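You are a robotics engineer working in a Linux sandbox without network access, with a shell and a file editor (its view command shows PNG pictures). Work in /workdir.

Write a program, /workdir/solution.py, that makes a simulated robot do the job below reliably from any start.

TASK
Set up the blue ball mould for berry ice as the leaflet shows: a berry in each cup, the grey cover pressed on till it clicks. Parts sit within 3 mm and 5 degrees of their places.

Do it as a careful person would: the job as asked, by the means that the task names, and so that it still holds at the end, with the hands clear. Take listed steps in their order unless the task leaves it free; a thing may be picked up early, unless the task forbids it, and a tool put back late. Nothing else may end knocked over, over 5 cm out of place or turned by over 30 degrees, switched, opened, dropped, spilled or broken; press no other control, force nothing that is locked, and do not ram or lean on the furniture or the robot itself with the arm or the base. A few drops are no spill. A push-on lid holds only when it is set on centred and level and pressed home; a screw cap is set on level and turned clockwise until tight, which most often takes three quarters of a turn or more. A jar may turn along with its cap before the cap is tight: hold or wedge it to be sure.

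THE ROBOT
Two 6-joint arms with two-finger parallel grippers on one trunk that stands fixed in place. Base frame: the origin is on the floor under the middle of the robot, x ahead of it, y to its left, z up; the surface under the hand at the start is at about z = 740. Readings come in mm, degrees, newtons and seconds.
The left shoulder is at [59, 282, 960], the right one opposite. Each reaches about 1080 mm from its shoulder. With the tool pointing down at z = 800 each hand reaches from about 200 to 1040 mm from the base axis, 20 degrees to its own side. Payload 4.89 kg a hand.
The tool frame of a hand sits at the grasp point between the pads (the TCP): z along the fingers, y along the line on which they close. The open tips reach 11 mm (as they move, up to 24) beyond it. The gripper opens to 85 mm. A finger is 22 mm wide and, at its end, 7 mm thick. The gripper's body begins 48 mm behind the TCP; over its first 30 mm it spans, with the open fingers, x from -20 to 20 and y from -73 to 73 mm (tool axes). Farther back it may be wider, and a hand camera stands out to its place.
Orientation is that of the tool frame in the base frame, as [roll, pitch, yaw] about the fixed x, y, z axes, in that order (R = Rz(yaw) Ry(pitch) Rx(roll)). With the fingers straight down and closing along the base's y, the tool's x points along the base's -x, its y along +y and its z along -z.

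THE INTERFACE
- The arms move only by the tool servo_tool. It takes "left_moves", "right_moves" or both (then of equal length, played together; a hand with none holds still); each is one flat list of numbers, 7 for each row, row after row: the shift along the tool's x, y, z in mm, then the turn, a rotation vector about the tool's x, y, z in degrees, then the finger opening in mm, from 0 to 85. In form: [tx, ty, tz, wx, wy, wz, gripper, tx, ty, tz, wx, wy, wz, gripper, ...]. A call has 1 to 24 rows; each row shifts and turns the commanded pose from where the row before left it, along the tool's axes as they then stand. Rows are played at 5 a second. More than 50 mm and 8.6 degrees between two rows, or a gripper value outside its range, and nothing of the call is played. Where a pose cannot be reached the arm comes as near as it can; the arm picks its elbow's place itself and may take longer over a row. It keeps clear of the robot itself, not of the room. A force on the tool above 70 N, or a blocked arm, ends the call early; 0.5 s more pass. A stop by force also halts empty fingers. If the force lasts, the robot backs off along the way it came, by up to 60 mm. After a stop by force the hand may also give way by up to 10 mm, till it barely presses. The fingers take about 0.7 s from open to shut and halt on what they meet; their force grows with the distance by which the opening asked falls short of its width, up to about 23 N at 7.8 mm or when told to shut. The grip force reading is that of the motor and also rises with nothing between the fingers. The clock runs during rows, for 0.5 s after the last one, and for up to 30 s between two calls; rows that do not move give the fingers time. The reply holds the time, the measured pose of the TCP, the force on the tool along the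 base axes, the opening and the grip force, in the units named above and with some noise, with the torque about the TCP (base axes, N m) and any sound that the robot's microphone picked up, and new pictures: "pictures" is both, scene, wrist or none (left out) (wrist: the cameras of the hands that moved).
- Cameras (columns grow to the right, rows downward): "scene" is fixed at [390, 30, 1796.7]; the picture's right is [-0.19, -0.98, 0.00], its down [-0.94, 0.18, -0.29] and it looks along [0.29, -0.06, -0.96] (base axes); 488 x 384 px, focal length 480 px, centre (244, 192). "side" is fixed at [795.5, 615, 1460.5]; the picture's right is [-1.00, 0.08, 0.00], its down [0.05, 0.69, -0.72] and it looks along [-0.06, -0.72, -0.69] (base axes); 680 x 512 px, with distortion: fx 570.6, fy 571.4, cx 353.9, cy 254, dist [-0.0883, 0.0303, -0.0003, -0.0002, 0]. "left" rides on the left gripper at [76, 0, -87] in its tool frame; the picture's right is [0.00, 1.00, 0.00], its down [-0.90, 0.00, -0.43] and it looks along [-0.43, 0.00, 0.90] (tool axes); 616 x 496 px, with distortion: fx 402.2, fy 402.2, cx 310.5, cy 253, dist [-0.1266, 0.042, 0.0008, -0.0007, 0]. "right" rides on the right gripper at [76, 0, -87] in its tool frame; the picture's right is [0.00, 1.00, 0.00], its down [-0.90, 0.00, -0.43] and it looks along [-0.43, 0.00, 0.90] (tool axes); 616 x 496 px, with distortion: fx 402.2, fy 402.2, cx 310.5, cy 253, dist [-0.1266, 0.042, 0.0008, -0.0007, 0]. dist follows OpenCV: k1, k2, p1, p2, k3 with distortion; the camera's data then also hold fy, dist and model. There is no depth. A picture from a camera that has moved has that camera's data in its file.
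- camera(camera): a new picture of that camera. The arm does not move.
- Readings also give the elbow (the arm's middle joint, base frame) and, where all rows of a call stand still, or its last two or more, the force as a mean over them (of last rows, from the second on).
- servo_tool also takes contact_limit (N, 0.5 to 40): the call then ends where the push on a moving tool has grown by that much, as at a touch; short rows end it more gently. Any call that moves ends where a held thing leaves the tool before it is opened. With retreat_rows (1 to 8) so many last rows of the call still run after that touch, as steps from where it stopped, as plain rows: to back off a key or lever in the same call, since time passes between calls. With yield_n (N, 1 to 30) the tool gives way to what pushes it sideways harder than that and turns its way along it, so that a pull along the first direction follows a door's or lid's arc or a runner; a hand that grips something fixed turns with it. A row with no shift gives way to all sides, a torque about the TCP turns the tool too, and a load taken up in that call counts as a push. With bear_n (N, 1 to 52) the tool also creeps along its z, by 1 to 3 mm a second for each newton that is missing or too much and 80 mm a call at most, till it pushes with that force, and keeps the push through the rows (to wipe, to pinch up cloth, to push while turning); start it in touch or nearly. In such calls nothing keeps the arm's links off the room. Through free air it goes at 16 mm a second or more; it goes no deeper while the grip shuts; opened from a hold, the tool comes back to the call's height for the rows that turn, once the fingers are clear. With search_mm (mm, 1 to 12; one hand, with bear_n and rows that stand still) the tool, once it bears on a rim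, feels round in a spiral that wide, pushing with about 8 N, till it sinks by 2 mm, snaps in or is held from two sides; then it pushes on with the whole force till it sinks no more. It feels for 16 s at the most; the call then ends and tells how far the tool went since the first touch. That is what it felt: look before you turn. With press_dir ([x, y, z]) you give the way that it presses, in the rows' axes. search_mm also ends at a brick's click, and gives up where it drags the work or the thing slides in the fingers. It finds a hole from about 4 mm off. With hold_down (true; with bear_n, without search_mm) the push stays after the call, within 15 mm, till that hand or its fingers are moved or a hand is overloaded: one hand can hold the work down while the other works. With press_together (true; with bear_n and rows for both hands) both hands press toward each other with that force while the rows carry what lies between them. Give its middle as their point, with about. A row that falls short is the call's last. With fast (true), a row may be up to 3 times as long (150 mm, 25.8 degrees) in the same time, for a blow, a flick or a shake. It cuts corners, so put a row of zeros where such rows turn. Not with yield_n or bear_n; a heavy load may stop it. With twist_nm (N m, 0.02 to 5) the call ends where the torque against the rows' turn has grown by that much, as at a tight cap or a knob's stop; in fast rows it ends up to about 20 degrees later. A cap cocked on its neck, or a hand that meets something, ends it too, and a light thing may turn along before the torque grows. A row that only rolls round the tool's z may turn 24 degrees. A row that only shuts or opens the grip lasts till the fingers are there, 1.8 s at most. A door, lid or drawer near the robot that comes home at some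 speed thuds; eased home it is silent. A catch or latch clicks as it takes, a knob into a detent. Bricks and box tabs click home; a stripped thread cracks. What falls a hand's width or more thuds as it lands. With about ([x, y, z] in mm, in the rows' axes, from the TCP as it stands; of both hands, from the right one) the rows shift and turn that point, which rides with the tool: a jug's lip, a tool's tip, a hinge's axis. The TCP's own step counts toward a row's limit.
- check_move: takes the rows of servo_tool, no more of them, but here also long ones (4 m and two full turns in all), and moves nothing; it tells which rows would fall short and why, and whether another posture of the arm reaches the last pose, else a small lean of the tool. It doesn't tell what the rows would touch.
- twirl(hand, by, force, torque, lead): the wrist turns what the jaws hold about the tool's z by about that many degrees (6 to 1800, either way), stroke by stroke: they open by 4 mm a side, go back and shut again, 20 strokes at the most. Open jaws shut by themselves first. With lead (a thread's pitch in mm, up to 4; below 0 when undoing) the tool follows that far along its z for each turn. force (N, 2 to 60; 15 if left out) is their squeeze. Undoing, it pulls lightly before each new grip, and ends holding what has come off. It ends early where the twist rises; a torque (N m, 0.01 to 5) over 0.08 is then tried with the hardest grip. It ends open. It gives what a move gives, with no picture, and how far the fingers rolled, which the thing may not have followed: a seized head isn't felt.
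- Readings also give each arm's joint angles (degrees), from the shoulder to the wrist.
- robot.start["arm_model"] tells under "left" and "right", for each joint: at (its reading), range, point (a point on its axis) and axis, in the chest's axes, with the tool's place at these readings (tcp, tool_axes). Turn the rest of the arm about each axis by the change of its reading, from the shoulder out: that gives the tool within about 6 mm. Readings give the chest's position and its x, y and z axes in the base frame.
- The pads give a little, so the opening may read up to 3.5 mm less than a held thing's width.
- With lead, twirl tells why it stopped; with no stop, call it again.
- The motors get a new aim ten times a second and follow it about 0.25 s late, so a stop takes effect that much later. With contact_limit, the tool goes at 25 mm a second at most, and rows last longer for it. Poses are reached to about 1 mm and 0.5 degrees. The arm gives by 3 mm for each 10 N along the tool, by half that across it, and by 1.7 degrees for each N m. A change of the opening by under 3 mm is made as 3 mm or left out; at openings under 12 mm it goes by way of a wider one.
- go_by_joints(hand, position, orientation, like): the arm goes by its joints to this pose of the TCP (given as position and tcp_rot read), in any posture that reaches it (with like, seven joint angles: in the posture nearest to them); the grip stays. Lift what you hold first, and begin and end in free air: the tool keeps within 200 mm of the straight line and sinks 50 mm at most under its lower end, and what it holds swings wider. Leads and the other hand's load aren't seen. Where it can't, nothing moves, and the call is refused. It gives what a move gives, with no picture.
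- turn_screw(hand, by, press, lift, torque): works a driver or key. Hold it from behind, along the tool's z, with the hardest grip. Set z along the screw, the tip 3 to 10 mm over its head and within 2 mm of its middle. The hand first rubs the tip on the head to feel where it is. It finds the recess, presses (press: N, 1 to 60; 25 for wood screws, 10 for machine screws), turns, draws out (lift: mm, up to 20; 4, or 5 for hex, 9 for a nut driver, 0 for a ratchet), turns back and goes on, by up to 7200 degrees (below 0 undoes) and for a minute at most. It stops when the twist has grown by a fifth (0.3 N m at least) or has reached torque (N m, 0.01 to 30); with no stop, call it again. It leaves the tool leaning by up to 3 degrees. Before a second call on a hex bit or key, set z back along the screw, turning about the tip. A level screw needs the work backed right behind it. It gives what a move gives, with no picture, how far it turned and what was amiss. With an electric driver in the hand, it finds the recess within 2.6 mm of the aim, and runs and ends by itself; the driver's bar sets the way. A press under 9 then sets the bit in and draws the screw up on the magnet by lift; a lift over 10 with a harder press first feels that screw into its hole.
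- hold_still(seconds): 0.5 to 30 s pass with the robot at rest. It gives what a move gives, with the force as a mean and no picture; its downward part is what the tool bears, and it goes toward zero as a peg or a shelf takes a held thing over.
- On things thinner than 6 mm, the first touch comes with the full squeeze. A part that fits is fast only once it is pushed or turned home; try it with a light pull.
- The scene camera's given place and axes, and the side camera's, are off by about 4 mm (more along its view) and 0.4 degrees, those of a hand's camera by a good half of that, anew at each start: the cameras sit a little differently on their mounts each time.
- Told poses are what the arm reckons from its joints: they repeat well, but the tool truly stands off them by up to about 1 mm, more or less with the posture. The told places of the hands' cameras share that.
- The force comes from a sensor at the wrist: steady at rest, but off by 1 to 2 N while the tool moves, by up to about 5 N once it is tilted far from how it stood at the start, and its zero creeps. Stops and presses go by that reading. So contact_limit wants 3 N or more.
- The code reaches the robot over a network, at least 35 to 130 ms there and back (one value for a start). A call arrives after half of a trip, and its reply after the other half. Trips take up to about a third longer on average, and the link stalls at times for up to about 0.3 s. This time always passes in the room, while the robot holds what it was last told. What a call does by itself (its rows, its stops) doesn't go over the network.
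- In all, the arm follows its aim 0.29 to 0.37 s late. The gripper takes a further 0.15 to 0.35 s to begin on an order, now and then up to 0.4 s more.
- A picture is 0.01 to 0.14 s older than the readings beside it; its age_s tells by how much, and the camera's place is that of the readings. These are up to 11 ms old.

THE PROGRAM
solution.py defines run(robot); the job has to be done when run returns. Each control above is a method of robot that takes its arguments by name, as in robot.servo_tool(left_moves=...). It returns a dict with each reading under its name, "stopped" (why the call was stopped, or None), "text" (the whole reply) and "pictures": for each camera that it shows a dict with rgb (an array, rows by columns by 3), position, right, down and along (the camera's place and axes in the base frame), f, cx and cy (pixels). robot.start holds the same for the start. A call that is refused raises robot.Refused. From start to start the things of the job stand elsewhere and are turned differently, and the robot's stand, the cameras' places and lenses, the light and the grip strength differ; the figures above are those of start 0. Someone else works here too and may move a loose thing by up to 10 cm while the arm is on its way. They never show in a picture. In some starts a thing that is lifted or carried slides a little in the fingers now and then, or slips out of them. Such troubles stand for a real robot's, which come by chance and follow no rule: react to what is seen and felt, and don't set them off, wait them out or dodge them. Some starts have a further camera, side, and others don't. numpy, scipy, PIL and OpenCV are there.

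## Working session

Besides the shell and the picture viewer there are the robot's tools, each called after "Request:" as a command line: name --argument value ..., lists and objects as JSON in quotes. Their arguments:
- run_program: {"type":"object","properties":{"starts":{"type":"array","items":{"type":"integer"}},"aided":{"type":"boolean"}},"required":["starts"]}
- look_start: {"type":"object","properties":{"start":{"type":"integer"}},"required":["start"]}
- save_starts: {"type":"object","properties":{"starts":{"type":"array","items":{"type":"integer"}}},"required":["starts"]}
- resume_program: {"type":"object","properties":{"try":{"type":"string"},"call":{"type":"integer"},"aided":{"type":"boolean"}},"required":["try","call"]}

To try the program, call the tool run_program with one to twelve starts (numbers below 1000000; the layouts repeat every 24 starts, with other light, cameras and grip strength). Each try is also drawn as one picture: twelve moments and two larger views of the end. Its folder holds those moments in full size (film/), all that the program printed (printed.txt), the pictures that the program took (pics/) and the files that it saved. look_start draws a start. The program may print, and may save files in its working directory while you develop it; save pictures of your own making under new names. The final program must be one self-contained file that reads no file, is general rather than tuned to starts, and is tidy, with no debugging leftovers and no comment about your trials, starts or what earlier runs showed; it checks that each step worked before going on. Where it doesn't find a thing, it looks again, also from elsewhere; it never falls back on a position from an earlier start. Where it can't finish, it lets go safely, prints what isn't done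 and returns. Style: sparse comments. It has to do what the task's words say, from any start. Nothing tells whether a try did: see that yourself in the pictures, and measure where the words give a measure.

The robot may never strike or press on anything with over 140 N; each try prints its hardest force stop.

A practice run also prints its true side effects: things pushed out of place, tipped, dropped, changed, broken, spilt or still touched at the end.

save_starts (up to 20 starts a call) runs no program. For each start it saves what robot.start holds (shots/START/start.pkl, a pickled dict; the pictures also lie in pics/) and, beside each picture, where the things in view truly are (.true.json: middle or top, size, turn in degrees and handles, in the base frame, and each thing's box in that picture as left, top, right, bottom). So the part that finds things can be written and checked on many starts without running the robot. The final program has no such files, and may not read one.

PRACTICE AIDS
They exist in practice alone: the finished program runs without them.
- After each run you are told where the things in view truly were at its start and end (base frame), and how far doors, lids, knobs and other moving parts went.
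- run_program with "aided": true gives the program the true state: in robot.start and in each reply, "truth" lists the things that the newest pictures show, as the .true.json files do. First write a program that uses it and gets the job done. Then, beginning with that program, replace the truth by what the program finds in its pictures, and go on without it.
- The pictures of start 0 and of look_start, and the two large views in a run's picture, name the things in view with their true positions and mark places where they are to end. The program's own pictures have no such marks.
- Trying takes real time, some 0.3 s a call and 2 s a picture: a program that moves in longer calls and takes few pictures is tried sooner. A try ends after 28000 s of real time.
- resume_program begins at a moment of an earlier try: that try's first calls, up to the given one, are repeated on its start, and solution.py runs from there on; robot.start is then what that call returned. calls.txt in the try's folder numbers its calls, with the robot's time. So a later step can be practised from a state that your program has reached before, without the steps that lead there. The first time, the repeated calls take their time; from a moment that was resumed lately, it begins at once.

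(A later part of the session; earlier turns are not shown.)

```bash
cd /workdir && ls dev && cat dev/mk.sh && wc -l dev/head.py dev/base.py dev/vis.py dev/vis2.py dev/vis3.py dev/job.py && cat dev/job.py
```

```text
base.py
cam.py
const.py
core.py
data.py
debug.py
head.py
job.py
job_old.py
job_two_funnels.py
lib0.py
mk.sh
mont.py
mounts.json
pm.py
sheet.py
sheet2.py
show.sh
t1.py
t10.py
t11.py
t12.py
t13.py
t14.py
t15.py
t16.py
t17.py
t18.py
t19.py
t2.py
t20.py
t21.py
t22.py
t23.py
t24.py
t25.py
t26.py
t27.py
t28.py
t29.py
t3.py
t30.py
t31.py
t32.py
t33.py
t34.py
t35.py
t36.py
t4.py
t5.py
t6.py
t7.py
t8.py
t9.py
vis.py
vis2.py
vis3.py
x1.py
x10.py
x11.py
x12.py
x13.py
x14.py
x15.py
x16.py
x2.py
x3.py
x4.py
x5.py
x6.py
x7.py
x8.py
x9.py
cd /workdir/dev
cat head.py base.py vis.py vis2.py vis3.py job.py > core.py
if [ "$1" = final ]; then cp core.py ../solution.py; elif [ "$1" = dbg ]; then cat core.py $2 debug.py > ../solution.py; fi
   47 dev/head.py
  172 dev/base.py
  207 dev/vis.py
  124 dev/vis2.py
   68 dev/vis3.py
  559 dev/job.py
 1177 total


def finger_points(margin):
    """Points on the fingers' ends, open and on a berry, in the tool frame."""
    points = []
    for opening in (OPEN, 2 * BERRY_RADIUS):
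        for x, side in itertools.product(np.linspace(-1, 1, 5) * (11 + margin), (1, -1)):
            points += [(x, side * (opening / 2 + out), tip_reach(opening) - back)
                       for out, back in ((1, 0), (4, 0), (7 + margin, 0), (1, 10), (11 + margin, 10))]
    return np.array(points)


def tips_at(point, axes, opening):
    """Where the TCP is when the fingertips are either side of a point."""
    return point - tip_reach(opening) * axes[:, 2]


def cup_clearance(opening):
    """How low fingertips can go in the middle of a cup and stay off its wall."""
    return min(MOULD_TOP - 9 + 1.2 * (opening - 22), MOULD_TOP + 1)


def best_grasp(view, heights, berry, grasps, shunned):
    """Of (cost, position, axes) grasps, the one whose fingers best keep off everything round the berry."""
    heights = heights.copy()
    own = view.project(berry + 13.5 * circle(24) @ view.axes).astype(np.int32)
    cv2.fillConvexPoly(heights, own, berry[2] - BERRY_RADIUS)
    heights[view.free == 0] = berry[2] - BERRY_RADIUS
    fingers = np.array([finger_points(margin) for margin in (0, 2.5, 5)])
    best = (np.inf, None, None)
    for cost, position, axes in grasps:
        points = position + fingers @ axes.T
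        sunk = np.clip(view.sample(points, heights)[0] + 3 - points[..., 2], 0, 3).mean(axis=1)
        cost += sunk @ (100, 20, 5) + sum(2 * (abs(wrap(split_attitude(axes)[0] - old, 180)) < 25) for old in shunned)
        best = min(best, (cost, position, axes), key=lambda grasp: grasp[0])
    return best


def cup_grasps(arm, kind, berry, length, lean):
    """Grasps high up and central, a blackberry's across its length: only these set a berry down well in a cup."""
    outward = arm.outward(berry)
    for turned in range(-20, 21, 10) if kind == "blackberry" else range(-90, 91, 10):
        yaw = outward + wrap(length + turned - outward, 180)
        axes = attitude(yaw, lean, yaw)
        position = tips_at(berry + HIGH_GRIP[kind] * axes[:, 2], axes, BERRY_WIDTH[kind])
        if arm.reaches(position, axes) and arm.reaches(position - 45 * axes[:, 2], axes):
            yield abs(turned) / 90, position, axes


def any_grasps(arm, berry):
    outward = arm.outward(berry)
    for swing, slant in itertools.product(range(-90, 91, 10), (0, 0.5, 1)):
        lean = arm.lean_for(berry, outward + swing, outward + slant * swing, (15, 70))
        if lean <= 36:
            axes = attitude(outward + swing, lean, outward + slant * swing)
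            for shift, depth in itertools.product((0, -2.5, 2.5, -5, 5), (4, 2)):
                cost = abs(swing) / 90 + lean / 20 + lean * abs(swing - slant * swing) / 1000 + 0.03 * shift ** 2 - 0.4 * depth
                yield cost, tips_at(berry + axes @ (shift, 0, depth), axes, 2 * BERRY_RADIUS), axes


def carried(position, axes, start, end):
    """The tool's pose that takes what it holds from one pose to another."""
    return end.at(start.local(position)), end.axes @ start.axes.T @ axes


def levelled(pose):
    """Small tilts are within the error of a fit."""
    return pose if np.linalg.norm(pose.tilt) > 3 else Pose(pose.middle, pose.yaw)


def on_cover(pose, point, lean, opening):
    """The tool's pose with the low edge of its fingertips at a point of the cover."""
    axes = pose.axes @ attitude(0, lean)
    return tips_at(pose.at(point) - 11 * np.tan(np.radians(lean)) * axes[:, 2], axes, opening), axes


class Job:
    def __init__(self, robot):
        self.robot = robot
        self.left, self.right = Arm(robot, "left"), Arm(robot, "right")
        self.mould = None
        self.cover = None
        self.loose = {kind: [] for kind in KINDS}
        self.contents = [None] * len(CUPS)
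        self.offsets = np.zeros_like(CUPS)
        self.grip_yaws = [0.0] * len(CUPS)
        self.nudges = [0] * len(CUPS)
        self.shared = set()
        self.dropped = False

    def survey(self):
        self.left.park()
        self.right.park()
        view = View(self.robot.camera(camera="scene")["pictures"]["scene"])
        self.loose = {kind: self.loose_berries(view, kind, MIDDLE, 600) for kind in KINDS}
        return view

    def other(self, arm):
        return self.left if arm is self.right else self.right

    def look_at(self, arm, point, back, swing=0.0):
        self.other(arm).park()
        return arm.look_at(point, back, swing)

    def leads(self, known, spot):
        """Where to look for a thing: where it last was, where the scene camera shows it, then all over the table."""
        yield from known
        yield from spot(self.survey())
        yield from SWEEP

    def find_mould(self):
        """Returns a view from over the mould's middle."""
        def spot(view):
            rough = spot_mould(view, MIDDLE, 600)
            return [rough.middle] if rough else []

        height_play = 0.2 if self.right.mount.any() else 20
        for lead in self.leads([self.mould.middle] if self.mould else [], spot):
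            for _ in range(3):
                view = self.look_at(self.right, lead, 160)
                pose = view and see_mould(view, self.mould or Pose(lead, 0), height_play)
                if not pose:
                    break
                self.mould = pose
                if apart(pose.middle, lead) < 30:
                    return view
                lead = pose.middle
        raise Failed("the mould wasn't found")

    def calibrate(self):
        """Learns how the right camera sits from how the mould seems to move as the hand turns."""
        for _ in range(3):
            views = [self.find_mould()]
            views += [self.look_at(self.right, self.mould.middle, 100, swing) for swing in (-70, 70, 0)]
            poses = [view and see_mould(view, self.mould, 20) for view in views]
            if all(poses):
                marks = [view.slide(fit_mould(view, pose, 20).at(CUPS), MOULD_TOP) for view, pose in zip(views, poses)]
                mount, miss = solve_mount(views, marks, CUPS, MOULD_TOP)
                if miss < 1.2:
                    self.right.mount = mount
                    return
        raise Failed("the views of the mould don't agree")

    def inspect(self):
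        """Notes what is in each cup, and how far off its middle. After a drop it looks from all sides."""
        view = self.find_mould()
        self.contents, self.shared = [None] * len(CUPS), set()
        for swing in (60, -60, None):
            pose = view and see_mould(view, self.mould)
            if pose:
                self.note_cups(view, pose)
            if (None not in self.contents and (self.shared or not self.dropped)) or swing is None:
                return
            view = self.look_at(self.right, self.mould.middle, 130, swing)

    def note_cups(self, view, mould):
        for cup, found in enumerate(cup_contents(view, mould)):
            if self.contents[cup] is None:
                offset = berry_offset(view, mould, cup, found) if found in KINDS else 0 * UP
                berry = mould.at(CUPS[cup]) + offset - CUP_DROP * UP
                yaw = long_axis(view, berry) if found == "blackberry" else bearing(offset)
                self.contents[cup], self.offsets[cup], self.grip_yaws[cup] = found, offset, yaw
        for cup, *outer in shared_cups(view, mould):
            self.shared.add(cup)
            self.contents[cup], self.offsets[cup], self.grip_yaws[cup] = outer

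    def in_a_cup(self, view, sight):
        return self.mould and cup_distances(self.mould, view.slide(sight, MOULD_TOP - CUP_DROP)).min() < 15

    def loose_berries(self, view, kind, near, half):
        return [sight for sight in spot_berries(view, kind, near, half) if not self.in_a_cup(view, sight)]

    def arm_for(self, point):
        left, right = (arm.lean_for(point, arm.outward(point), arm.outward(point), (15, 70))
                       for arm in (self.left, self.right))
        return self.right if right <= max(left, 3) else self.left

    def cup_attitude(self, cup, swing=0.0):
        arm, point = self.right, at_height(self.mould.at(CUPS[cup]), CUP_FLOOR + BERRY_RADIUS)
        outward = arm.outward(point)
        lean = arm.lean_for(point, outward + swing, outward, (15, 65))
        if lean > 30:
            raise Failed("the mould is out of reach")
        return attitude(outward + swing, lean, outward), lean

    def find_berry(self, kind):
        for lead in self.leads(self.loose[kind], lambda view: self.loose[kind]):
            view = self.look_at(self.arm_for(lead), lead, FAR)
            sights = self.loose_berries(view, kind, lead, 280) if view else []
            self.loose[kind] = [point for point in self.loose[kind] if point is not lead]
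            if sights:
                return sights[0], wood_warmth(view)
        raise Failed(f"no loose {kind} was found")

    def close_view(self, arm, kind, point):
        for _ in range(3):
            view = self.look_at(arm, point, NEAR)
            sights = self.loose_berries(view, kind, point, 130) if view else []
            if not sights:
                return None, point
            moved, point = apart(sights[0], point), sights[0]
            if moved < 25:
                break
        return view, point

    def pick(self, arm, position, axes):
        arm.opening = OPEN
        arm.go(position - 25 * axes[:, 2], axes, via=[(position - 45 * axes[:, 2], axes)], within=2)
        short = arm.feel(position)
        if short < 12:
            if short > 2:
                arm.back_off(1.5)
            arm.set_opening(SHUT)
        arm.go(at_height(arm.position - 25 * axes[:, 2], MOULD_TOP + 45))
        return arm.holds()

    def carry(self, arm, point, axes):
        """Takes the held berry to over a point, low, so that a fall does little."""
        arm.go(tips_at(at_height(point, MOULD_TOP + 23), axes, arm.width), axes, within=2)
        return arm.holds()

    def find_spot(self, arm):
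        spot = free_spot(self.look_at(arm, BETWEEN_ARMS, FAR), BETWEEN_ARMS)
        if spot is None:
            raise Failed("there is no room to lay a berry down")
        return spot

    def lay_down(self, arm, kind, spot):
        """Lays the held berry on a free spot, leant as it was picked up."""
        yaw, lean = split_attitude(arm.axes)
        outward, size = arm.outward(spot), np.linalg.norm(lean)
        yaw = outward + (wrap(yaw - bearing(lean) - 90) if size > 1 else 0)
        axes = attitude(yaw, max(size, min(arm.lean_for(spot, yaw, outward, (20, 80)), 36)), outward)
        if self.carry(arm, spot, axes):
            arm.feel(tips_at(spot + (BERRY_MIDDLE[kind] - 4) * UP, axes, arm.width))
            arm.set_opening(arm.width + 8)
            arm.go(arm.position + 30 * UP - 15 * axes[:, 2])
        self.lies_near(arm, kind)

    def lies_near(self, arm, kind):
        self.loose[kind].insert(0, at_height(arm.position + 50 * arm.axes[:, 2], BOARD))

    def fetch(self, kind, cup):
        """Gets a berry into the right hand; one that lies far off or awkwardly goes by way of a free spot."""
        shunned = []
        for _ in range(10):
            point, warmth = self.find_berry(kind)
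            arm = self.arm_for(point)
            view, point = self.close_view(arm, kind, point)
            if not view:
                self.loose[kind].insert(0, point)
                continue
            heights = relief(view, warmth)
            ground = ground_under(view, heights, point)
            if ground == MOULD_TOP:
                self.find_mould()
                if self.in_a_cup(view, point):
                    return False
            berry = view.slide(point, ground + BERRY_MIDDLE[kind])
            length = long_axis(view, berry) if kind == "blackberry" else arm.outward(berry)
            grasps = cup_grasps(arm, kind, berry, length, self.cup_attitude(cup)[1]) if arm is self.right else []
            cost, position, axes = best_grasp(view, heights, berry, grasps, shunned)
            spot = None
            if cost > 3:
                spot = self.find_spot(arm)
                cost, position, axes = best_grasp(view, heights, berry, any_grasps(arm, berry), shunned)
            if position is None:
                raise Failed(f"a {kind} lies out of reach")
            shunned.append(split_attitude(axes)[0])
            self.other(arm).park()
            if not self.pick(arm, position, axes):
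                self.lies_near(arm, kind)
            elif spot is None:
                self.dropped = False
                return True
            else:
                self.lay_down(arm, kind, spot)
                shunned = []
        raise Failed(f"a {kind} couldn't be picked up")

    def release(self, point, off_middle=0.0):
        """Lets the berry go as low in its cup as the fingers fit: any lower, they wedge in it and lift the mould."""
        arm = self.right
        axes, width = arm.axes, arm.width
        height = cup_clearance(width + 2 + off_middle) + 11 * np.linalg.norm(axes[:2, 2])
        arm.feel(tips_at(at_height(point, height), axes, width))
        if arm.position[2] - tip_reach(width) > MOULD_TOP + 3:
            arm.go(arm.position + 20 * UP)
            return
        arm.set_opening(width + 2)
        arm.go(arm.position + 8 * UP)
        arm.opening = width + 7
        arm.go(arm.position + 30 * UP, via=[(arm.position, axes)] * 4)

    def put_in_cup(self, cup):
        arm = self.right
        for _ in range(5):
            before = self.mould
            if not self.carry(arm, before.at(CUPS[cup]), self.cup_attitude(cup)[0]):
                self.lies_near(arm, RECIPE[cup])
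                self.dropped = True
                return
            seen = see_mould(arm.look(), before)
            if not seen:
                self.find_mould()
                continue
            self.mould = seen
            if seen.differs(before) < 5 and arm.holds():
                self.release(seen.at(CUPS[cup]))
                if not arm.holds():
                    return
        raise Failed("a berry doesn't go into its cup")

    def hover(self, cup, yaw, opening):
        """Brings the fingers to over a cup for a nudge, and tells whether the mould is still there."""
        arm, rim = self.right, self.mould.at(CUPS[cup])
        axes = self.cup_attitude(cup, wrap(yaw - arm.outward(rim), 180))[0]
        self.nudges[cup] += 1
        arm.opening = opening
        arm.go(tips_at(rim + 23 * UP, axes, opening), axes, within=2)
        seen = see_mould(arm.look(), self.mould)
        if not seen or seen.differs(self.mould) > 3:
            return False
        self.mould = seen
        return True

    def roll(self, cup, way):
        """Rolls a blackberry one step by stroking its top with the shut fingers."""
        arm = self.right
        if self.hover(cup, bearing(way), 0.0):
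            start = self.mould.at(CUPS[cup]) + self.offsets[cup] - 2 * way
            arm.go(tips_at(start + 7 * UP, arm.axes, 0.0))
            arm.feel(tips_at(start - 7 * UP, arm.axes, 0.0))
            arm.play(arm.still(3) + arm.rows([(arm.position + 2 * ROLL_STEP * way, arm.axes)], 2), bear_n=3)
            arm.go(arm.position + 25 * UP)

    def pinch_in_cup(self, cup):
        """Reaches down a cup's wall, narrowing as the wall does, and shuts on the berry."""
        arm, kind, shared = self.right, self.contents[cup], cup in self.shared
        width, lowest = BERRY_WIDTH[kind], CUP_FLOOR + BERRY_MIDDLE[kind] + 2.5
        swing, shift = (0, self.nudges[cup] % 3 / 4) if shared else (NUDGE_SWINGS[self.nudges[cup]], 0)
        if not self.hover(cup, self.grip_yaws[cup] + swing, width + 6.4):
            return False
        axes, aim = arm.axes, self.mould.at(CUPS[cup]) + shift * self.offsets[cup]
        for opening in (width + 6.4, width + 3.2, width):
            if opening != arm.opening:
                arm.set_opening(opening)
            short = arm.feel(tips_at(at_height(aim, max(cup_clearance(opening) - 1, lowest)), axes, width))
            deep = arm.position[2] - tip_reach(width) < lowest + 2
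            if deep or short > 6:
                break
        if deep or shared:
            arm.set_opening(SHUT)
        arm.go(arm.position + 4 * UP)
        if not arm.holds():
            arm.go(arm.position + 30 * UP)
        return arm.holds()

    def centre(self, cup):
        """Moves a berry to its cup's middle. Shutting rolls it across the jaws, and it rolls part way back."""
        arm = self.right
        if self.pinch_in_cup(cup):
            along, across = -self.offsets[cup] @ arm.axes[:, :2]
            along, across = np.clip(along, -5, 5), np.clip(0.8 * wrap(across, ROLL_STEP), -2, 2)
            goal = at_height(self.mould.at(CUPS[cup]) + arm.axes @ (along, across, 0), MOULD_TOP)
            arm.go(tips_at(goal, arm.axes, arm.width))
            self.release(goal, abs(along) + 2 * abs(across))
            if arm.holds():
                self.put_in_cup(cup)

    def take_out(self, cup):
        spot = self.find_spot(self.right)
        if self.pinch_in_cup(cup):
            self.right.go(self.right.position + 35 * UP)
            self.lay_down(self.right, self.contents[cup], spot)
            self.nudges[cup] = 0

    def put_right(self, cup):
        if self.nudges[cup] == len(NUDGE_SWINGS):
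            raise Failed("a berry that fell into a wrong cup doesn't come out")
        across = heading(self.grip_yaws[cup] + 90)
        off = self.offsets[cup] @ across
        if cup in self.shared:
            self.take_out(cup)
        elif abs(off) > 0.6 * ROLL_STEP:
            self.roll(cup, -np.sign(off) * across)
        elif self.contents[cup] == RECIPE[cup]:
            self.centre(cup)
        else:
            self.take_out(cup)

    def is_amiss(self, cup):
        if self.contents[cup] != RECIPE[cup] or cup in self.shared:
            return self.contents[cup] in KINDS
        allowed = min(2.0 + 0.1 * self.nudges[cup], 2.6)
        return np.linalg.norm(self.offsets[cup]) > allowed and self.nudges[cup] < len(NUDGE_SWINGS)

    def fill(self):
        cups = sorted(range(len(CUPS)), key=lambda cup: KINDS.index(RECIPE[cup]))
        for _ in range(80):
            self.inspect()
            amiss = [cup for cup in cups if self.is_amiss(cup)]
            empty = [cup for cup in cups if self.contents[cup] == "empty"]
            if amiss:
                self.put_right(amiss[0])
            elif not empty:
                break
            elif self.fetch(RECIPE[empty[0]], empty[0]):
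                self.put_in_cup(empty[0])
        if tuple(self.contents) != RECIPE or self.shared:
            raise Failed("the cups don't hold what the leaflet shows")

    def see_cover(self, view, near):
        for z, avoid in ((BOARD + COVER_HEIGHT - 3, self.mould), (COVER_SEATED, None)):
            rough = spot_cover(view, at_height(near, z), 220, avoid)
            pose = rough and fit_cover(view, rough)
            if pose:
                return pose
        return None

    def find_cover(self):
        def spot(view):
            rough = spot_cover(view, at_height(MIDDLE, BOARD + COVER_HEIGHT), 600, self.mould)
            return ([rough.middle] if rough else []) + [self.mould.middle]

        for lead in self.leads([self.cover.middle] if self.cover else [], spot):
            for back in (170, 100, 100):
                view = self.look_at(self.right, at_height(lead, COVER_SEATED), back)
                pose = view and self.see_cover(view, lead)
                if not pose:
                    break
                self.cover = pose
                if back == 100 and apart(pose.middle, lead) < 20:
                    return view
                lead = pose.middle
        raise Failed("the cover wasn't found")

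    def facing(self, pose, z):
        """The pose at a height, or its half turn, whichever has the camera on the robot's side."""
        outward = self.right.outward(pose.middle)
        return Pose(at_height(pose.middle, z), outward + wrap(pose.yaw - outward, 180), pose.tilt)

    def cover_lean(self, poses, point):
        for lean in range(0, 31, 3):
            grips = [on_cover(pose, point, lean, FUNNEL_WIDTH) for pose in poses]
            if all(self.right.reaches(position + 30 * UP, axes) for position, axes in grips):
                return lean
        raise Failed("the cover or the mould is out of reach")

    def grip_cover(self, lean):
        arm = self.right
        cover = self.facing(self.cover, self.cover.middle[2])
        position, axes = on_cover(cover, HANDLE, lean, FUNNEL_WIDTH)
        arm.go(position - 30 * axes[:, 2], axes, via=[(position - 65 * axes[:, 2], axes)], within=2)
        seen = fit_cover(arm.look(), cover)
        if seen and seen.differs(cover) < 5:
            self.cover = levelled(seen)
            position, axes = on_cover(self.cover, HANDLE, lean, FUNNEL_WIDTH)
            arm.opening = OPEN
            arm.go(position - 20 * axes[:, 2], axes, within=2)
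            if arm.feel(position) < 4:
                arm.set_opening(SHUT)
        return arm.holds()

    def carry_cover(self, goal):
        """Takes the held cover to over a place, and returns a view from there unless it has slipped out."""
        arm, cover = self.right, self.cover
        position, axes = arm.position, arm.axes
        over = Pose(at_height(goal.middle, COVER_SEATED + 22), goal.yaw)
        lifted = Pose(at_height(cover.middle, max(over.middle[2], cover.middle[2] + 10)), cover.yaw)
        halfway = (lifted.middle + over.middle) / 2
        halfway = Pose([min(halfway[0], 800), *halfway[1:]], (lifted.yaw + over.yaw) / 2)
        way = [(position + 8 * UP, axes)] + [carried(position, axes, cover, pose) for pose in (lifted, halfway, over)]
        arm.go(*way[-1], via=way[:-1])
        view = arm.look()
        expected = Pose(arm.position + arm.axes @ axes.T @ (cover.middle - position),
                        cover.yaw + split_attitude(arm.axes)[0] - split_attitude(axes)[0])
        self.cover = levelled(arm.holds() and fit_cover(view, expected) or expected)
        return view if arm.holds() else None

    def move_cover(self, goal, rest=None):
        """Sets the cover down on a place; with rest, that is the mould, and it goes back to rest if the mould has gone."""
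        arm = self.right
        goal = self.facing(goal, goal.middle[2])
        if self.grip_cover(self.cover_lean((self.facing(self.cover, self.cover.middle[2]), goal), HANDLE)):
            view = self.carry_cover(goal)
            if view and rest and not berries_show(view, self.mould):
                goal = self.facing(rest, rest.middle[2])
                view = self.carry_cover(goal)
            if view:
                position, axes = carried(arm.position, arm.axes, self.cover, goal)
                arm.go(position + 15 * UP, axes, within=2)
                arm.feel(position - 3 * UP)
                self.cover = goal
            arm.set_opening(OPEN)
        arm.back_off(50)

    def cover_is_seated(self, view):
        return (self.cover.differs(self.mould) < 4 and np.linalg.norm(self.cover.tilt) < 4
                and abs(self.cover.middle[2] - COVER_SEATED) < 5 and berries_show(view, self.mould))

    def press_cover(self):
        """Presses on the two middle funnels, harder by steps, and tells whether the cover clicked."""
        arm = self.right
        seat = self.facing(Pose(self.cover.middle, self.cover.yaw), COVER_SEATED)
        position, axes = on_cover(seat, 0 * UP, self.cover_lean([seat], 0 * UP), PRESS_OPENING)
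        arm.opening = PRESS_OPENING
        arm.go(position + 15 * UP, axes, via=[(position + 45 * UP, axes)], within=2)
        if arm.feel(position - 5 * UP) < 1:
            arm.go(position + 50 * UP)
            return False
        clicked, stopped, steps = False, None, 0
        while not (clicked or stopped) and arm.read("ft_force")[2] < 55 and arm.position[2] > position[2] - 9:
            stopped = arm.play([[*(arm.axes.T @ (-2.5 * UP)), 0, 0, 0, arm.opening]])
            clicked, steps = "snap" in str(arm.reply.get("heard")), steps + 1
        arm.play([[*(arm.axes.T @ (2.5 * UP)), 0, 0, 0, arm.opening]] * (steps + 3))
        arm.go(position + 50 * UP)
        return clicked

    def close(self):
        rest, clicked = None, False
        for _ in range(14):
            view = self.find_cover()
            rest = rest or Pose(self.cover.middle, self.cover.yaw)
            seated = self.cover_is_seated(view)
            if seated and clicked:
                return
            if seated and self.press_cover():
                clicked = True
                continue
            if self.cover.middle[2] > COVER_SEATED - 7 or apart(self.cover.middle, self.mould.middle) < 110:
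                self.move_cover(rest)
            else:
                self.move_cover(Pose(at_height(self.mould.middle, COVER_SEATED), self.mould.yaw), rest)
            if apart(self.cover.middle, rest.middle) < 1:
                self.fill()
        raise Failed("the cover hasn't clicked on")

    def let_go(self):
        for arm in (self.left, self.right):
            if arm.holds():
                arm.feel(at_height(arm.position, TABLE + 26))
                arm.set_opening(min(arm.width + 12, WIDE_OPEN))
            arm.park()


def run(robot):
    job = Job(robot)
    undone = ["the berries", "the cover"]
    try:
        job.calibrate()
        job.fill()
        undone.pop(0)
        job.close()
        worst = np.linalg.norm(job.offsets, axis=1).max()
        print(f"The cover has clicked on. Each cup holds its berry, at most {worst:.1f} mm off its middle.")
    except (Failed, robot.Refused) as error:
        print(f"Not done: {' and '.join(undone)}, because {error}.")
    job.let_go()
```

```bash
cd /workdir && cat dev/head.py dev/base.py dev/vis2.py
```

```text
"""Puts a berry into each cup of the ball mould, as its leaflet shows, and clicks the cover on."""
import itertools

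import cv2
import numpy as np
from scipy.optimize import least_squares, minimize
from scipy.spatial.transform import Rotation

UP = np.array([0.0, 0.0, 1.0])
TOOL_DOWN = np.diag([-1.0, 1.0, -1.0])
MOUNT_SPREAD = np.array([0.004, 0.004, 0.004, 1.5, 1.5, 4.0])
WIDE_OPEN, OPEN, SHUT = 85.0, 36.0, 12.0
FAR, NEAR = 220.0, 80.0  # from the TCP to what the hand looks at
TOUCH = 4.0

TABLE = 740.0
BOARD = TABLE + 8
MOULD_TOP = TABLE + 25
WORK_AREA = (480.0, 1110.0)
MIDDLE = np.array([800.0, -150.0, BOARD])
BETWEEN_ARMS = np.array([740.0, 40.0, BOARD])
SWEEP = [np.array([x, y, BOARD]) for x in (820, 620, 980) for y in (-600, -350, -100, 150, 400)]

MOULD_HALF = (84.5, 59.0)
CUP_RADIUS = 22.0
CUP_FLOOR = TABLE + 3.5
CUP_DROP = 10.0  # of a berry's middle under the rim
PITCH = 53.3
CUPS = PITCH * np.array([(x, y, 0.0) for y in (0.5, -0.5) for x in (-1, 0, 1)])

# The leaflet: the order of its steps, and what goes into each cup.
KINDS = ("raspberry", "blackberry", "gooseberry")
RECIPE = KINDS + KINDS[::-1]

BERRY_RADIUS = 11.0
BERRY_MIDDLE = dict(zip(KINDS, (11.0, 10.0, 12.0)))  # over the ground
BERRY_WIDTH = dict(zip(KINDS, (21.0, 20.0, 22.0)))
HIGH_GRIP = dict(zip(KINDS, (2.0, 0.0, 2.0)))  # of the fingertips under the middle, to fit into a cup
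ROLL_STEP = 6.3  # a blackberry rolls from one flat side to the next
NUDGE_SWINGS = (0, 0, 20, -20, 0, 40, -40, 0, 65, -65, 90, 0)

COVER_RINGS = ((22.4, -32.5), (10.5, 0.0), (7.6, -12.0))  # radius and height of dome foot, funnel top, funnel neck
COVER_HEIGHT = 39.0
COVER_SEATED = MOULD_TOP + 36.5
FUNNEL_WIDTH = 21.5
HANDLE = CUPS[1] - 10 * UP  # one funnel: gripped across two, the cover gives
PRESS_OPENING = 30.0


class Failed(Exception):
    """A step that can't be finished."""


def turn(degrees):
    return Rotation.from_rotvec([0, 0, degrees], degrees=True).as_matrix()


def heading(degrees):
    return turn(degrees)[:, 0]


def wrap(degrees, period=360.0):
    return (degrees + period / 2) % period - period / 2


def at_height(point, z):
    return np.array([point[0], point[1], z], float)


def bearing(vector):
    return np.degrees(np.arctan2(vector[1], vector[0]))


def apart(a, b):
    return float(np.hypot(a[0] - b[0], a[1] - b[1]))


def attitude(yaw, lean=0.0, toward=0.0):
    """Tool axes: fingers down, camera behind as seen along yaw, the tips leant toward a heading."""
    return Rotation.from_rotvec(lean * heading(toward - 90), degrees=True).as_matrix() @ turn(yaw) @ TOOL_DOWN


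def split_attitude(axes):
    """Yaw, and the lean as a level rotation vector, in degrees."""
    normal = np.cross(-UP, axes[:, 2])
    size = np.linalg.norm(normal)
    lean = normal / max(size, 1e-9) * np.degrees(np.arctan2(size, -axes[2, 2]))
    upright = Rotation.from_rotvec(-lean, degrees=True).as_matrix() @ axes
    return bearing(-upright[:, 0]), lean


def tip_reach(opening):
    """How far the fingertips stand beyond the TCP."""
    return 11 + 0.93 * (np.sqrt(57.15 ** 2 - (opening / 2 - 5) ** 2) - 43.1)


class Arm:
    def __init__(self, robot, side):
        self.robot, self.side = robot, side
        self.reply = robot.start
        self.opening = WIDE_OPEN
        self.mount = np.zeros(6)
        model = robot.start["arm_model"][side]
        points, axes = np.array(model["point"]), np.array(model["axis"])
        flat = points - np.outer(points @ axes[1], axes[1])
        wrist = points[6] + axes[6] * ((points[5] - points[6]) @ axes[6])
        self.root = points[0] + robot.start["chest position"]
        self.span = np.linalg.norm(flat[3] - flat[1]) + np.linalg.norm(flat[4] - flat[3])
        self.link = np.linalg.norm(wrist - points[5])
        self.tool = np.linalg.norm(wrist - model["tcp"])
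        self.offset = (wrist - points[0]) @ axes[1]
        self.home = np.array([430.0, np.sign(self.root[1]) * 500, 1000.0])

    def read(self, name):
        return np.array(self.reply[f"{self.side}_{name}"], float)

    @property
    def position(self):
        return self.read("position")

    @property
    def axes(self):
        return Rotation.from_euler("xyz", self.read("tcp_rot"), degrees=True).as_matrix()

    @property
    def width(self):
        return float(self.read("grip_width"))

    def outward(self, point):
        d = point[:2] - self.root[:2]
        return bearing(d) - np.degrees(np.arcsin(self.offset / np.linalg.norm(d)))

    def reaches(self, position, axes):
        wrist = position - self.tool * axes[:, 2]
        across = heading(self.outward(wrist) + 90)
        forward = np.cross(axes[:, 2], across)
        arm = wrist - self.link * forward / np.linalg.norm(forward) - self.root - self.offset * across
        return np.linalg.norm(arm) < self.span - 9

    def rows(self, waypoints, step):
        """Rows from the present pose through (position, axes) waypoints; yaw never goes round the back."""
        position, axes, rows = self.position, self.axes, []
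        for goal, goal_axes in waypoints:
            (yaw0, lean0), (yaw1, lean1) = split_attitude(axes), split_attitude(goal_axes)
            swing = np.hypot(yaw1 - yaw0, np.linalg.norm(lean1 - lean0))
            count = max(1, int(np.ceil(max(np.linalg.norm(goal - position) / step, swing / 7.5))))
            shift = (goal - position) / count
            for part in np.arange(1, count + 1) / count:
                lean = Rotation.from_rotvec(lean0 + part * (lean1 - lean0), degrees=True).as_matrix()
                after = lean @ turn(yaw0 + part * (yaw1 - yaw0)) @ TOOL_DOWN
                spin = Rotation.from_matrix(axes.T @ after).as_rotvec(degrees=True)
                rows.append([*(axes.T @ shift), *spin, self.opening])
                axes = after
            position = goal
        return rows

    def still(self, count):
        return [[0.0] * 6 + [self.opening]] * count

    def play(self, rows, **options):
        """Returns why the arm stopped early, if it did."""
        for first in range(0, len(rows), 24):
            moves = [float(value) for row in rows[first:first + 24] for value in row]
            self.reply = self.robot.servo_tool(**{f"{self.side}_moves": moves}, **options)
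            if self.reply["stopped"]:
                return self.reply["stopped"]
        return None

    def go(self, position, axes=None, via=(), within=10.0):
        axes = self.axes if axes is None else axes
        stopped = self.play(self.rows([*via, (position, axes)], 40))
        if not stopped and np.linalg.norm(self.position - position) > within:
            stopped = self.play(self.rows([(position, axes)], 40))
        return stopped

    def feel(self, position):
        """Goes gently until it touches something, and returns the way that is left."""
        self.play(self.rows([(position, self.axes)], 4), contact_limit=TOUCH)
        return np.linalg.norm(position - self.position)

    def back_off(self, distance):
        return self.go(self.position - distance * self.axes[:, 2])

    def set_opening(self, opening):
        self.opening = opening
        self.play(self.still(3))

    def holds(self):
        return self.opening == SHUT and 15 < self.width < 30

    def park(self):
        if np.linalg.norm(self.position - self.home) > 10:
            self.back_off(np.clip(880 - self.position[2], 0, 100))
            self.go(self.home, attitude(0))

    def lean_for(self, point, yaw, toward, backs):
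        """The least lean with which the fingers can point at a point from these distances."""
        for lean in range(0, 52, 3):
            axes = attitude(yaw, lean, toward)
            if all(self.reaches(point - back * axes[:, 2], axes) for back in backs):
                return lean
        return np.inf

    def look(self):
        self.play(self.still(1), pictures="wrist")
        return View(self.reply["pictures"][self.side], self.mount, (self.position, self.axes, self.width))

    def look_at(self, point, back, swing=0.0):
        outward = self.outward(point)
        lean = self.lean_for(point, outward + swing, outward, [back])
        if lean == np.inf:
            return None
        axes = attitude(outward + swing, lean, outward)
        if self.position[2] < 815:
            self.back_off(830 - self.position[2])
        if not self.holds():
            self.opening = WIDE_OPEN
        self.go(point - back * axes[:, 2], axes)
        return self.look()


def berry_colours(view, rgb):
    red, blue = tints(rgb)
    return {"raspberry": (red > 0.6) & (rgb[..., 0] > 0.17 * view.white) & (blue > -0.15),
            "blackberry": (rgb.max(-1) < 0.3 * view.white) & (red > -0.08) & (red < 0.65) & (blue > -0.08),
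            "gooseberry": (blue < -0.4 - np.maximum(4 * red, 0)) & (rgb[..., 1] > 0.2 * view.white)}


def spot_berries(view, kind, near, half):
    """Points on the lines of sight of round patches of this berry's colour and size."""
    plan = Plan(view, at_height(near, BOARD + 7), half, max(0.7, half / 400))
    rgb = cv2.GaussianBlur(plan.rgb, None, 1 / plan.cell)
    mask = berry_colours(view, rgb)[kind] & plan.seen
    distance = np.hypot(*plan.around(20))
    core, halo = distance < 8.5, (distance > 15) & (distance < 20)
    score = correlate(mask, core / core.sum() - 1.5 * halo / halo.sum())
    found = []
    while score.max() > 0.55:
        middle = peak = plan.points[np.unravel_index(score.argmax(), score.shape)]
        for _ in range(3):
            patch = mask & (np.linalg.norm(plan.points - middle, axis=-1) < 14)
            middle = plan.points[patch].mean(axis=0)
        score[np.linalg.norm(plan.points - peak, axis=-1) < 18] = 0
        red, blue = tints(np.median(rgb[patch], axis=0))
        if kind != "blackberry" or (blue > 0.1 and red + blue > 0.18):  # purple, unlike black print
            found.append(middle)
    return sorted(found, key=lambda point: apart(point, near))


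def cup_contents(view, mould):
    """For each cup the kind of berry in it, "empty", or None where that can't be seen."""
    disc = np.concatenate([circle(16) * radius for radius in (2.5, 5, 7)])
    rgb, seen = view.sample(mould.at(CUPS[:, None] + disc - CUP_DROP * UP), cv2.GaussianBlur(view.rgb, None, 1.5))
    colours = {"empty": is_blue(rgb) & (tints(rgb)[0] < -0.1), **berry_colours(view, rgb)}
    shares = np.array([(mask & seen).sum(1) / np.maximum(seen.sum(1), 1) for mask in colours.values()])
    return [list(colours)[share.argmax()] if share.max() > 0.4 and shown > 0.4 else None
            for share, shown in zip(shares.T, seen.mean(1))]


def shared_cups(view, mould):
    """Each cup that holds two berries, with the kind and offset of the outer one and the way from the other to it."""
    near, smooth = view.slide(mould.middle, BOARD + 7), cv2.GaussianBlur(view.rgb, None, 3)
    sights = [(kind, view.slide(sight, MOULD_TOP - 4)) for kind in KINDS for sight in spot_berries(view, kind, near, 100)
              if view.sample(sight[None, None], smooth)[0].max() > 0.06 * view.white]  # not a shadow
    for cup, rim in enumerate(mould.at(CUPS)):
        inside = sorted((berry for berry in sights if apart(berry[1], rim) < CUP_RADIUS),
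                        key=lambda berry: apart(berry[1], rim))
        if len(inside) > 1:
            kind, outer = inside[-1]
            yield cup, kind, at_height(outer - rim, 0), bearing(outer - inside[0][1])


def berries_show(view, mould):
    """Whether a bright berry is seen where it should be, as it is even through the cover."""
    return any(found == kind != "blackberry" for found, kind in zip(cup_contents(view, mould), RECIPE))


def berry_offset(view, mould, cup, kind):
    """From the middle of a cup to that of the berry in it."""
    rim = mould.at(CUPS[cup])
    plan = Plan(view, at_height(rim, CUP_FLOOR + BERRY_MIDDLE[kind]), CUP_RADIUS, 0.5)
    red, green, blue = np.moveaxis(cv2.GaussianBlur(plan.rgb, None, 2), -1, 0)
    inside = np.linalg.norm(view.slide(plan.points, MOULD_TOP) - rim, axis=-1) < CUP_RADIUS
    colour = green - blue if kind == "gooseberry" else red - green
    weight = near = np.clip(colour / max(np.percentile(colour[inside], 88), 1), 1e-6, 0.6) * inside
    for _ in range(5):
        middle = np.average(plan.points, axis=(0, 1), weights=near)
        near = weight * (np.linalg.norm(plan.points - middle, axis=-1) < 13)
    return at_height(middle - rim, 0)


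def long_axis(view, berry):
    """The heading of a blackberry's length, from its outline."""
    sight = (berry - view.place) / np.linalg.norm(berry - view.place)
    frame = view.axes[:2] - np.outer(view.axes[:2] @ sight, sight)
    frame = np.linalg.qr(frame.T)[0].T
    grid = np.stack(np.meshgrid(*[np.arange(-15, 15.1, 0.3)] * 2), -1)
    rgb = cv2.GaussianBlur(view.sample(berry + grid @ frame)[0], None, 3)
    reach, purple = np.linalg.norm(grid, axis=-1), rgb[..., 0] - rgb[..., 1]
    mask = (berry_colours(view, rgb)["blackberry"] & (reach < 14.5)) | (reach < 8)
    weight = np.clip(purple / max(np.median(purple[reach < 8]), 1), 1e-6, 0.3)
    along = np.linalg.eigh(np.cov(grid[mask].T, aweights=weight[mask]))[1][:, 1] @ frame
    return bearing(along - sight * along[2] / sight[2])


def wood_warmth(view):
    """How much more red than blue the table looks in a wide view."""
    red, blue = tints(view.rgb)
    plain = (view.free > 0) & (red > -0.05) & (red < 0.5) & (blue > -0.6) & (view.rgb.max(-1) > 0.4 * view.white)
    return np.percentile((red - blue)[plain], 80) if plain.any() else 0.4


def relief(view, warmth):
    """For each pixel, how high a thing of its colour stands."""
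    rgb = cv2.GaussianBlur(view.rgb, None, 1.5)
    red, blue = tints(rgb)
    berry = np.any(list(berry_colours(view, rgb).values()), axis=0)
    berry = cv2.morphologyEx(berry.astype(np.uint8), cv2.MORPH_OPEN, np.ones((7, 7))) > 0
    return np.select([berry, is_blue(rgb), red - blue < min(0.45 * warmth, warmth - 0.17)],
                     [BOARD + 2 * BERRY_RADIUS, MOULD_TOP, BOARD], TABLE).astype(np.float32)


def ground_under(view, heights, sight):
    def share(level):
        foot = at_height(view.slide(sight, level + BERRY_RADIUS), level)
        levels, seen = view.sample(foot + circle(48) * np.arange(8, 19, 2.0)[:, None, None], heights)
        return (levels[seen] == level).sum() / max((levels[seen] <= MOULD_TOP).sum(), 1)

    return MOULD_TOP if share(MOULD_TOP) > 0.7 else BOARD if share(BOARD) > 0.55 else TABLE


def free_spot(view, near):
    """A clear level place near a point, on a board if there is one."""
    plan = Plan(view, near, 200, 2.0)
    levels, _ = view.sample(plan.points, relief(view, wood_warmth(view)))
    best = (np.inf, None)
    for level, cost in ((BOARD, 0), (TABLE, 200)):
        clear = np.pad((levels == level) & plan.seen, 1).astype(np.uint8)
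        room = cv2.distanceTransform(clear, cv2.DIST_L2, 5)[1:-1, 1:-1] * plan.cell
        costs = np.where(room > 38, cost + np.linalg.norm(plan.points - near, axis=-1) - room, np.inf)
        if costs.min() < best[0]:
            best = (costs.min(), at_height(plan.points.reshape(-1, 3)[costs.argmin()], level))
    return best[1]
```

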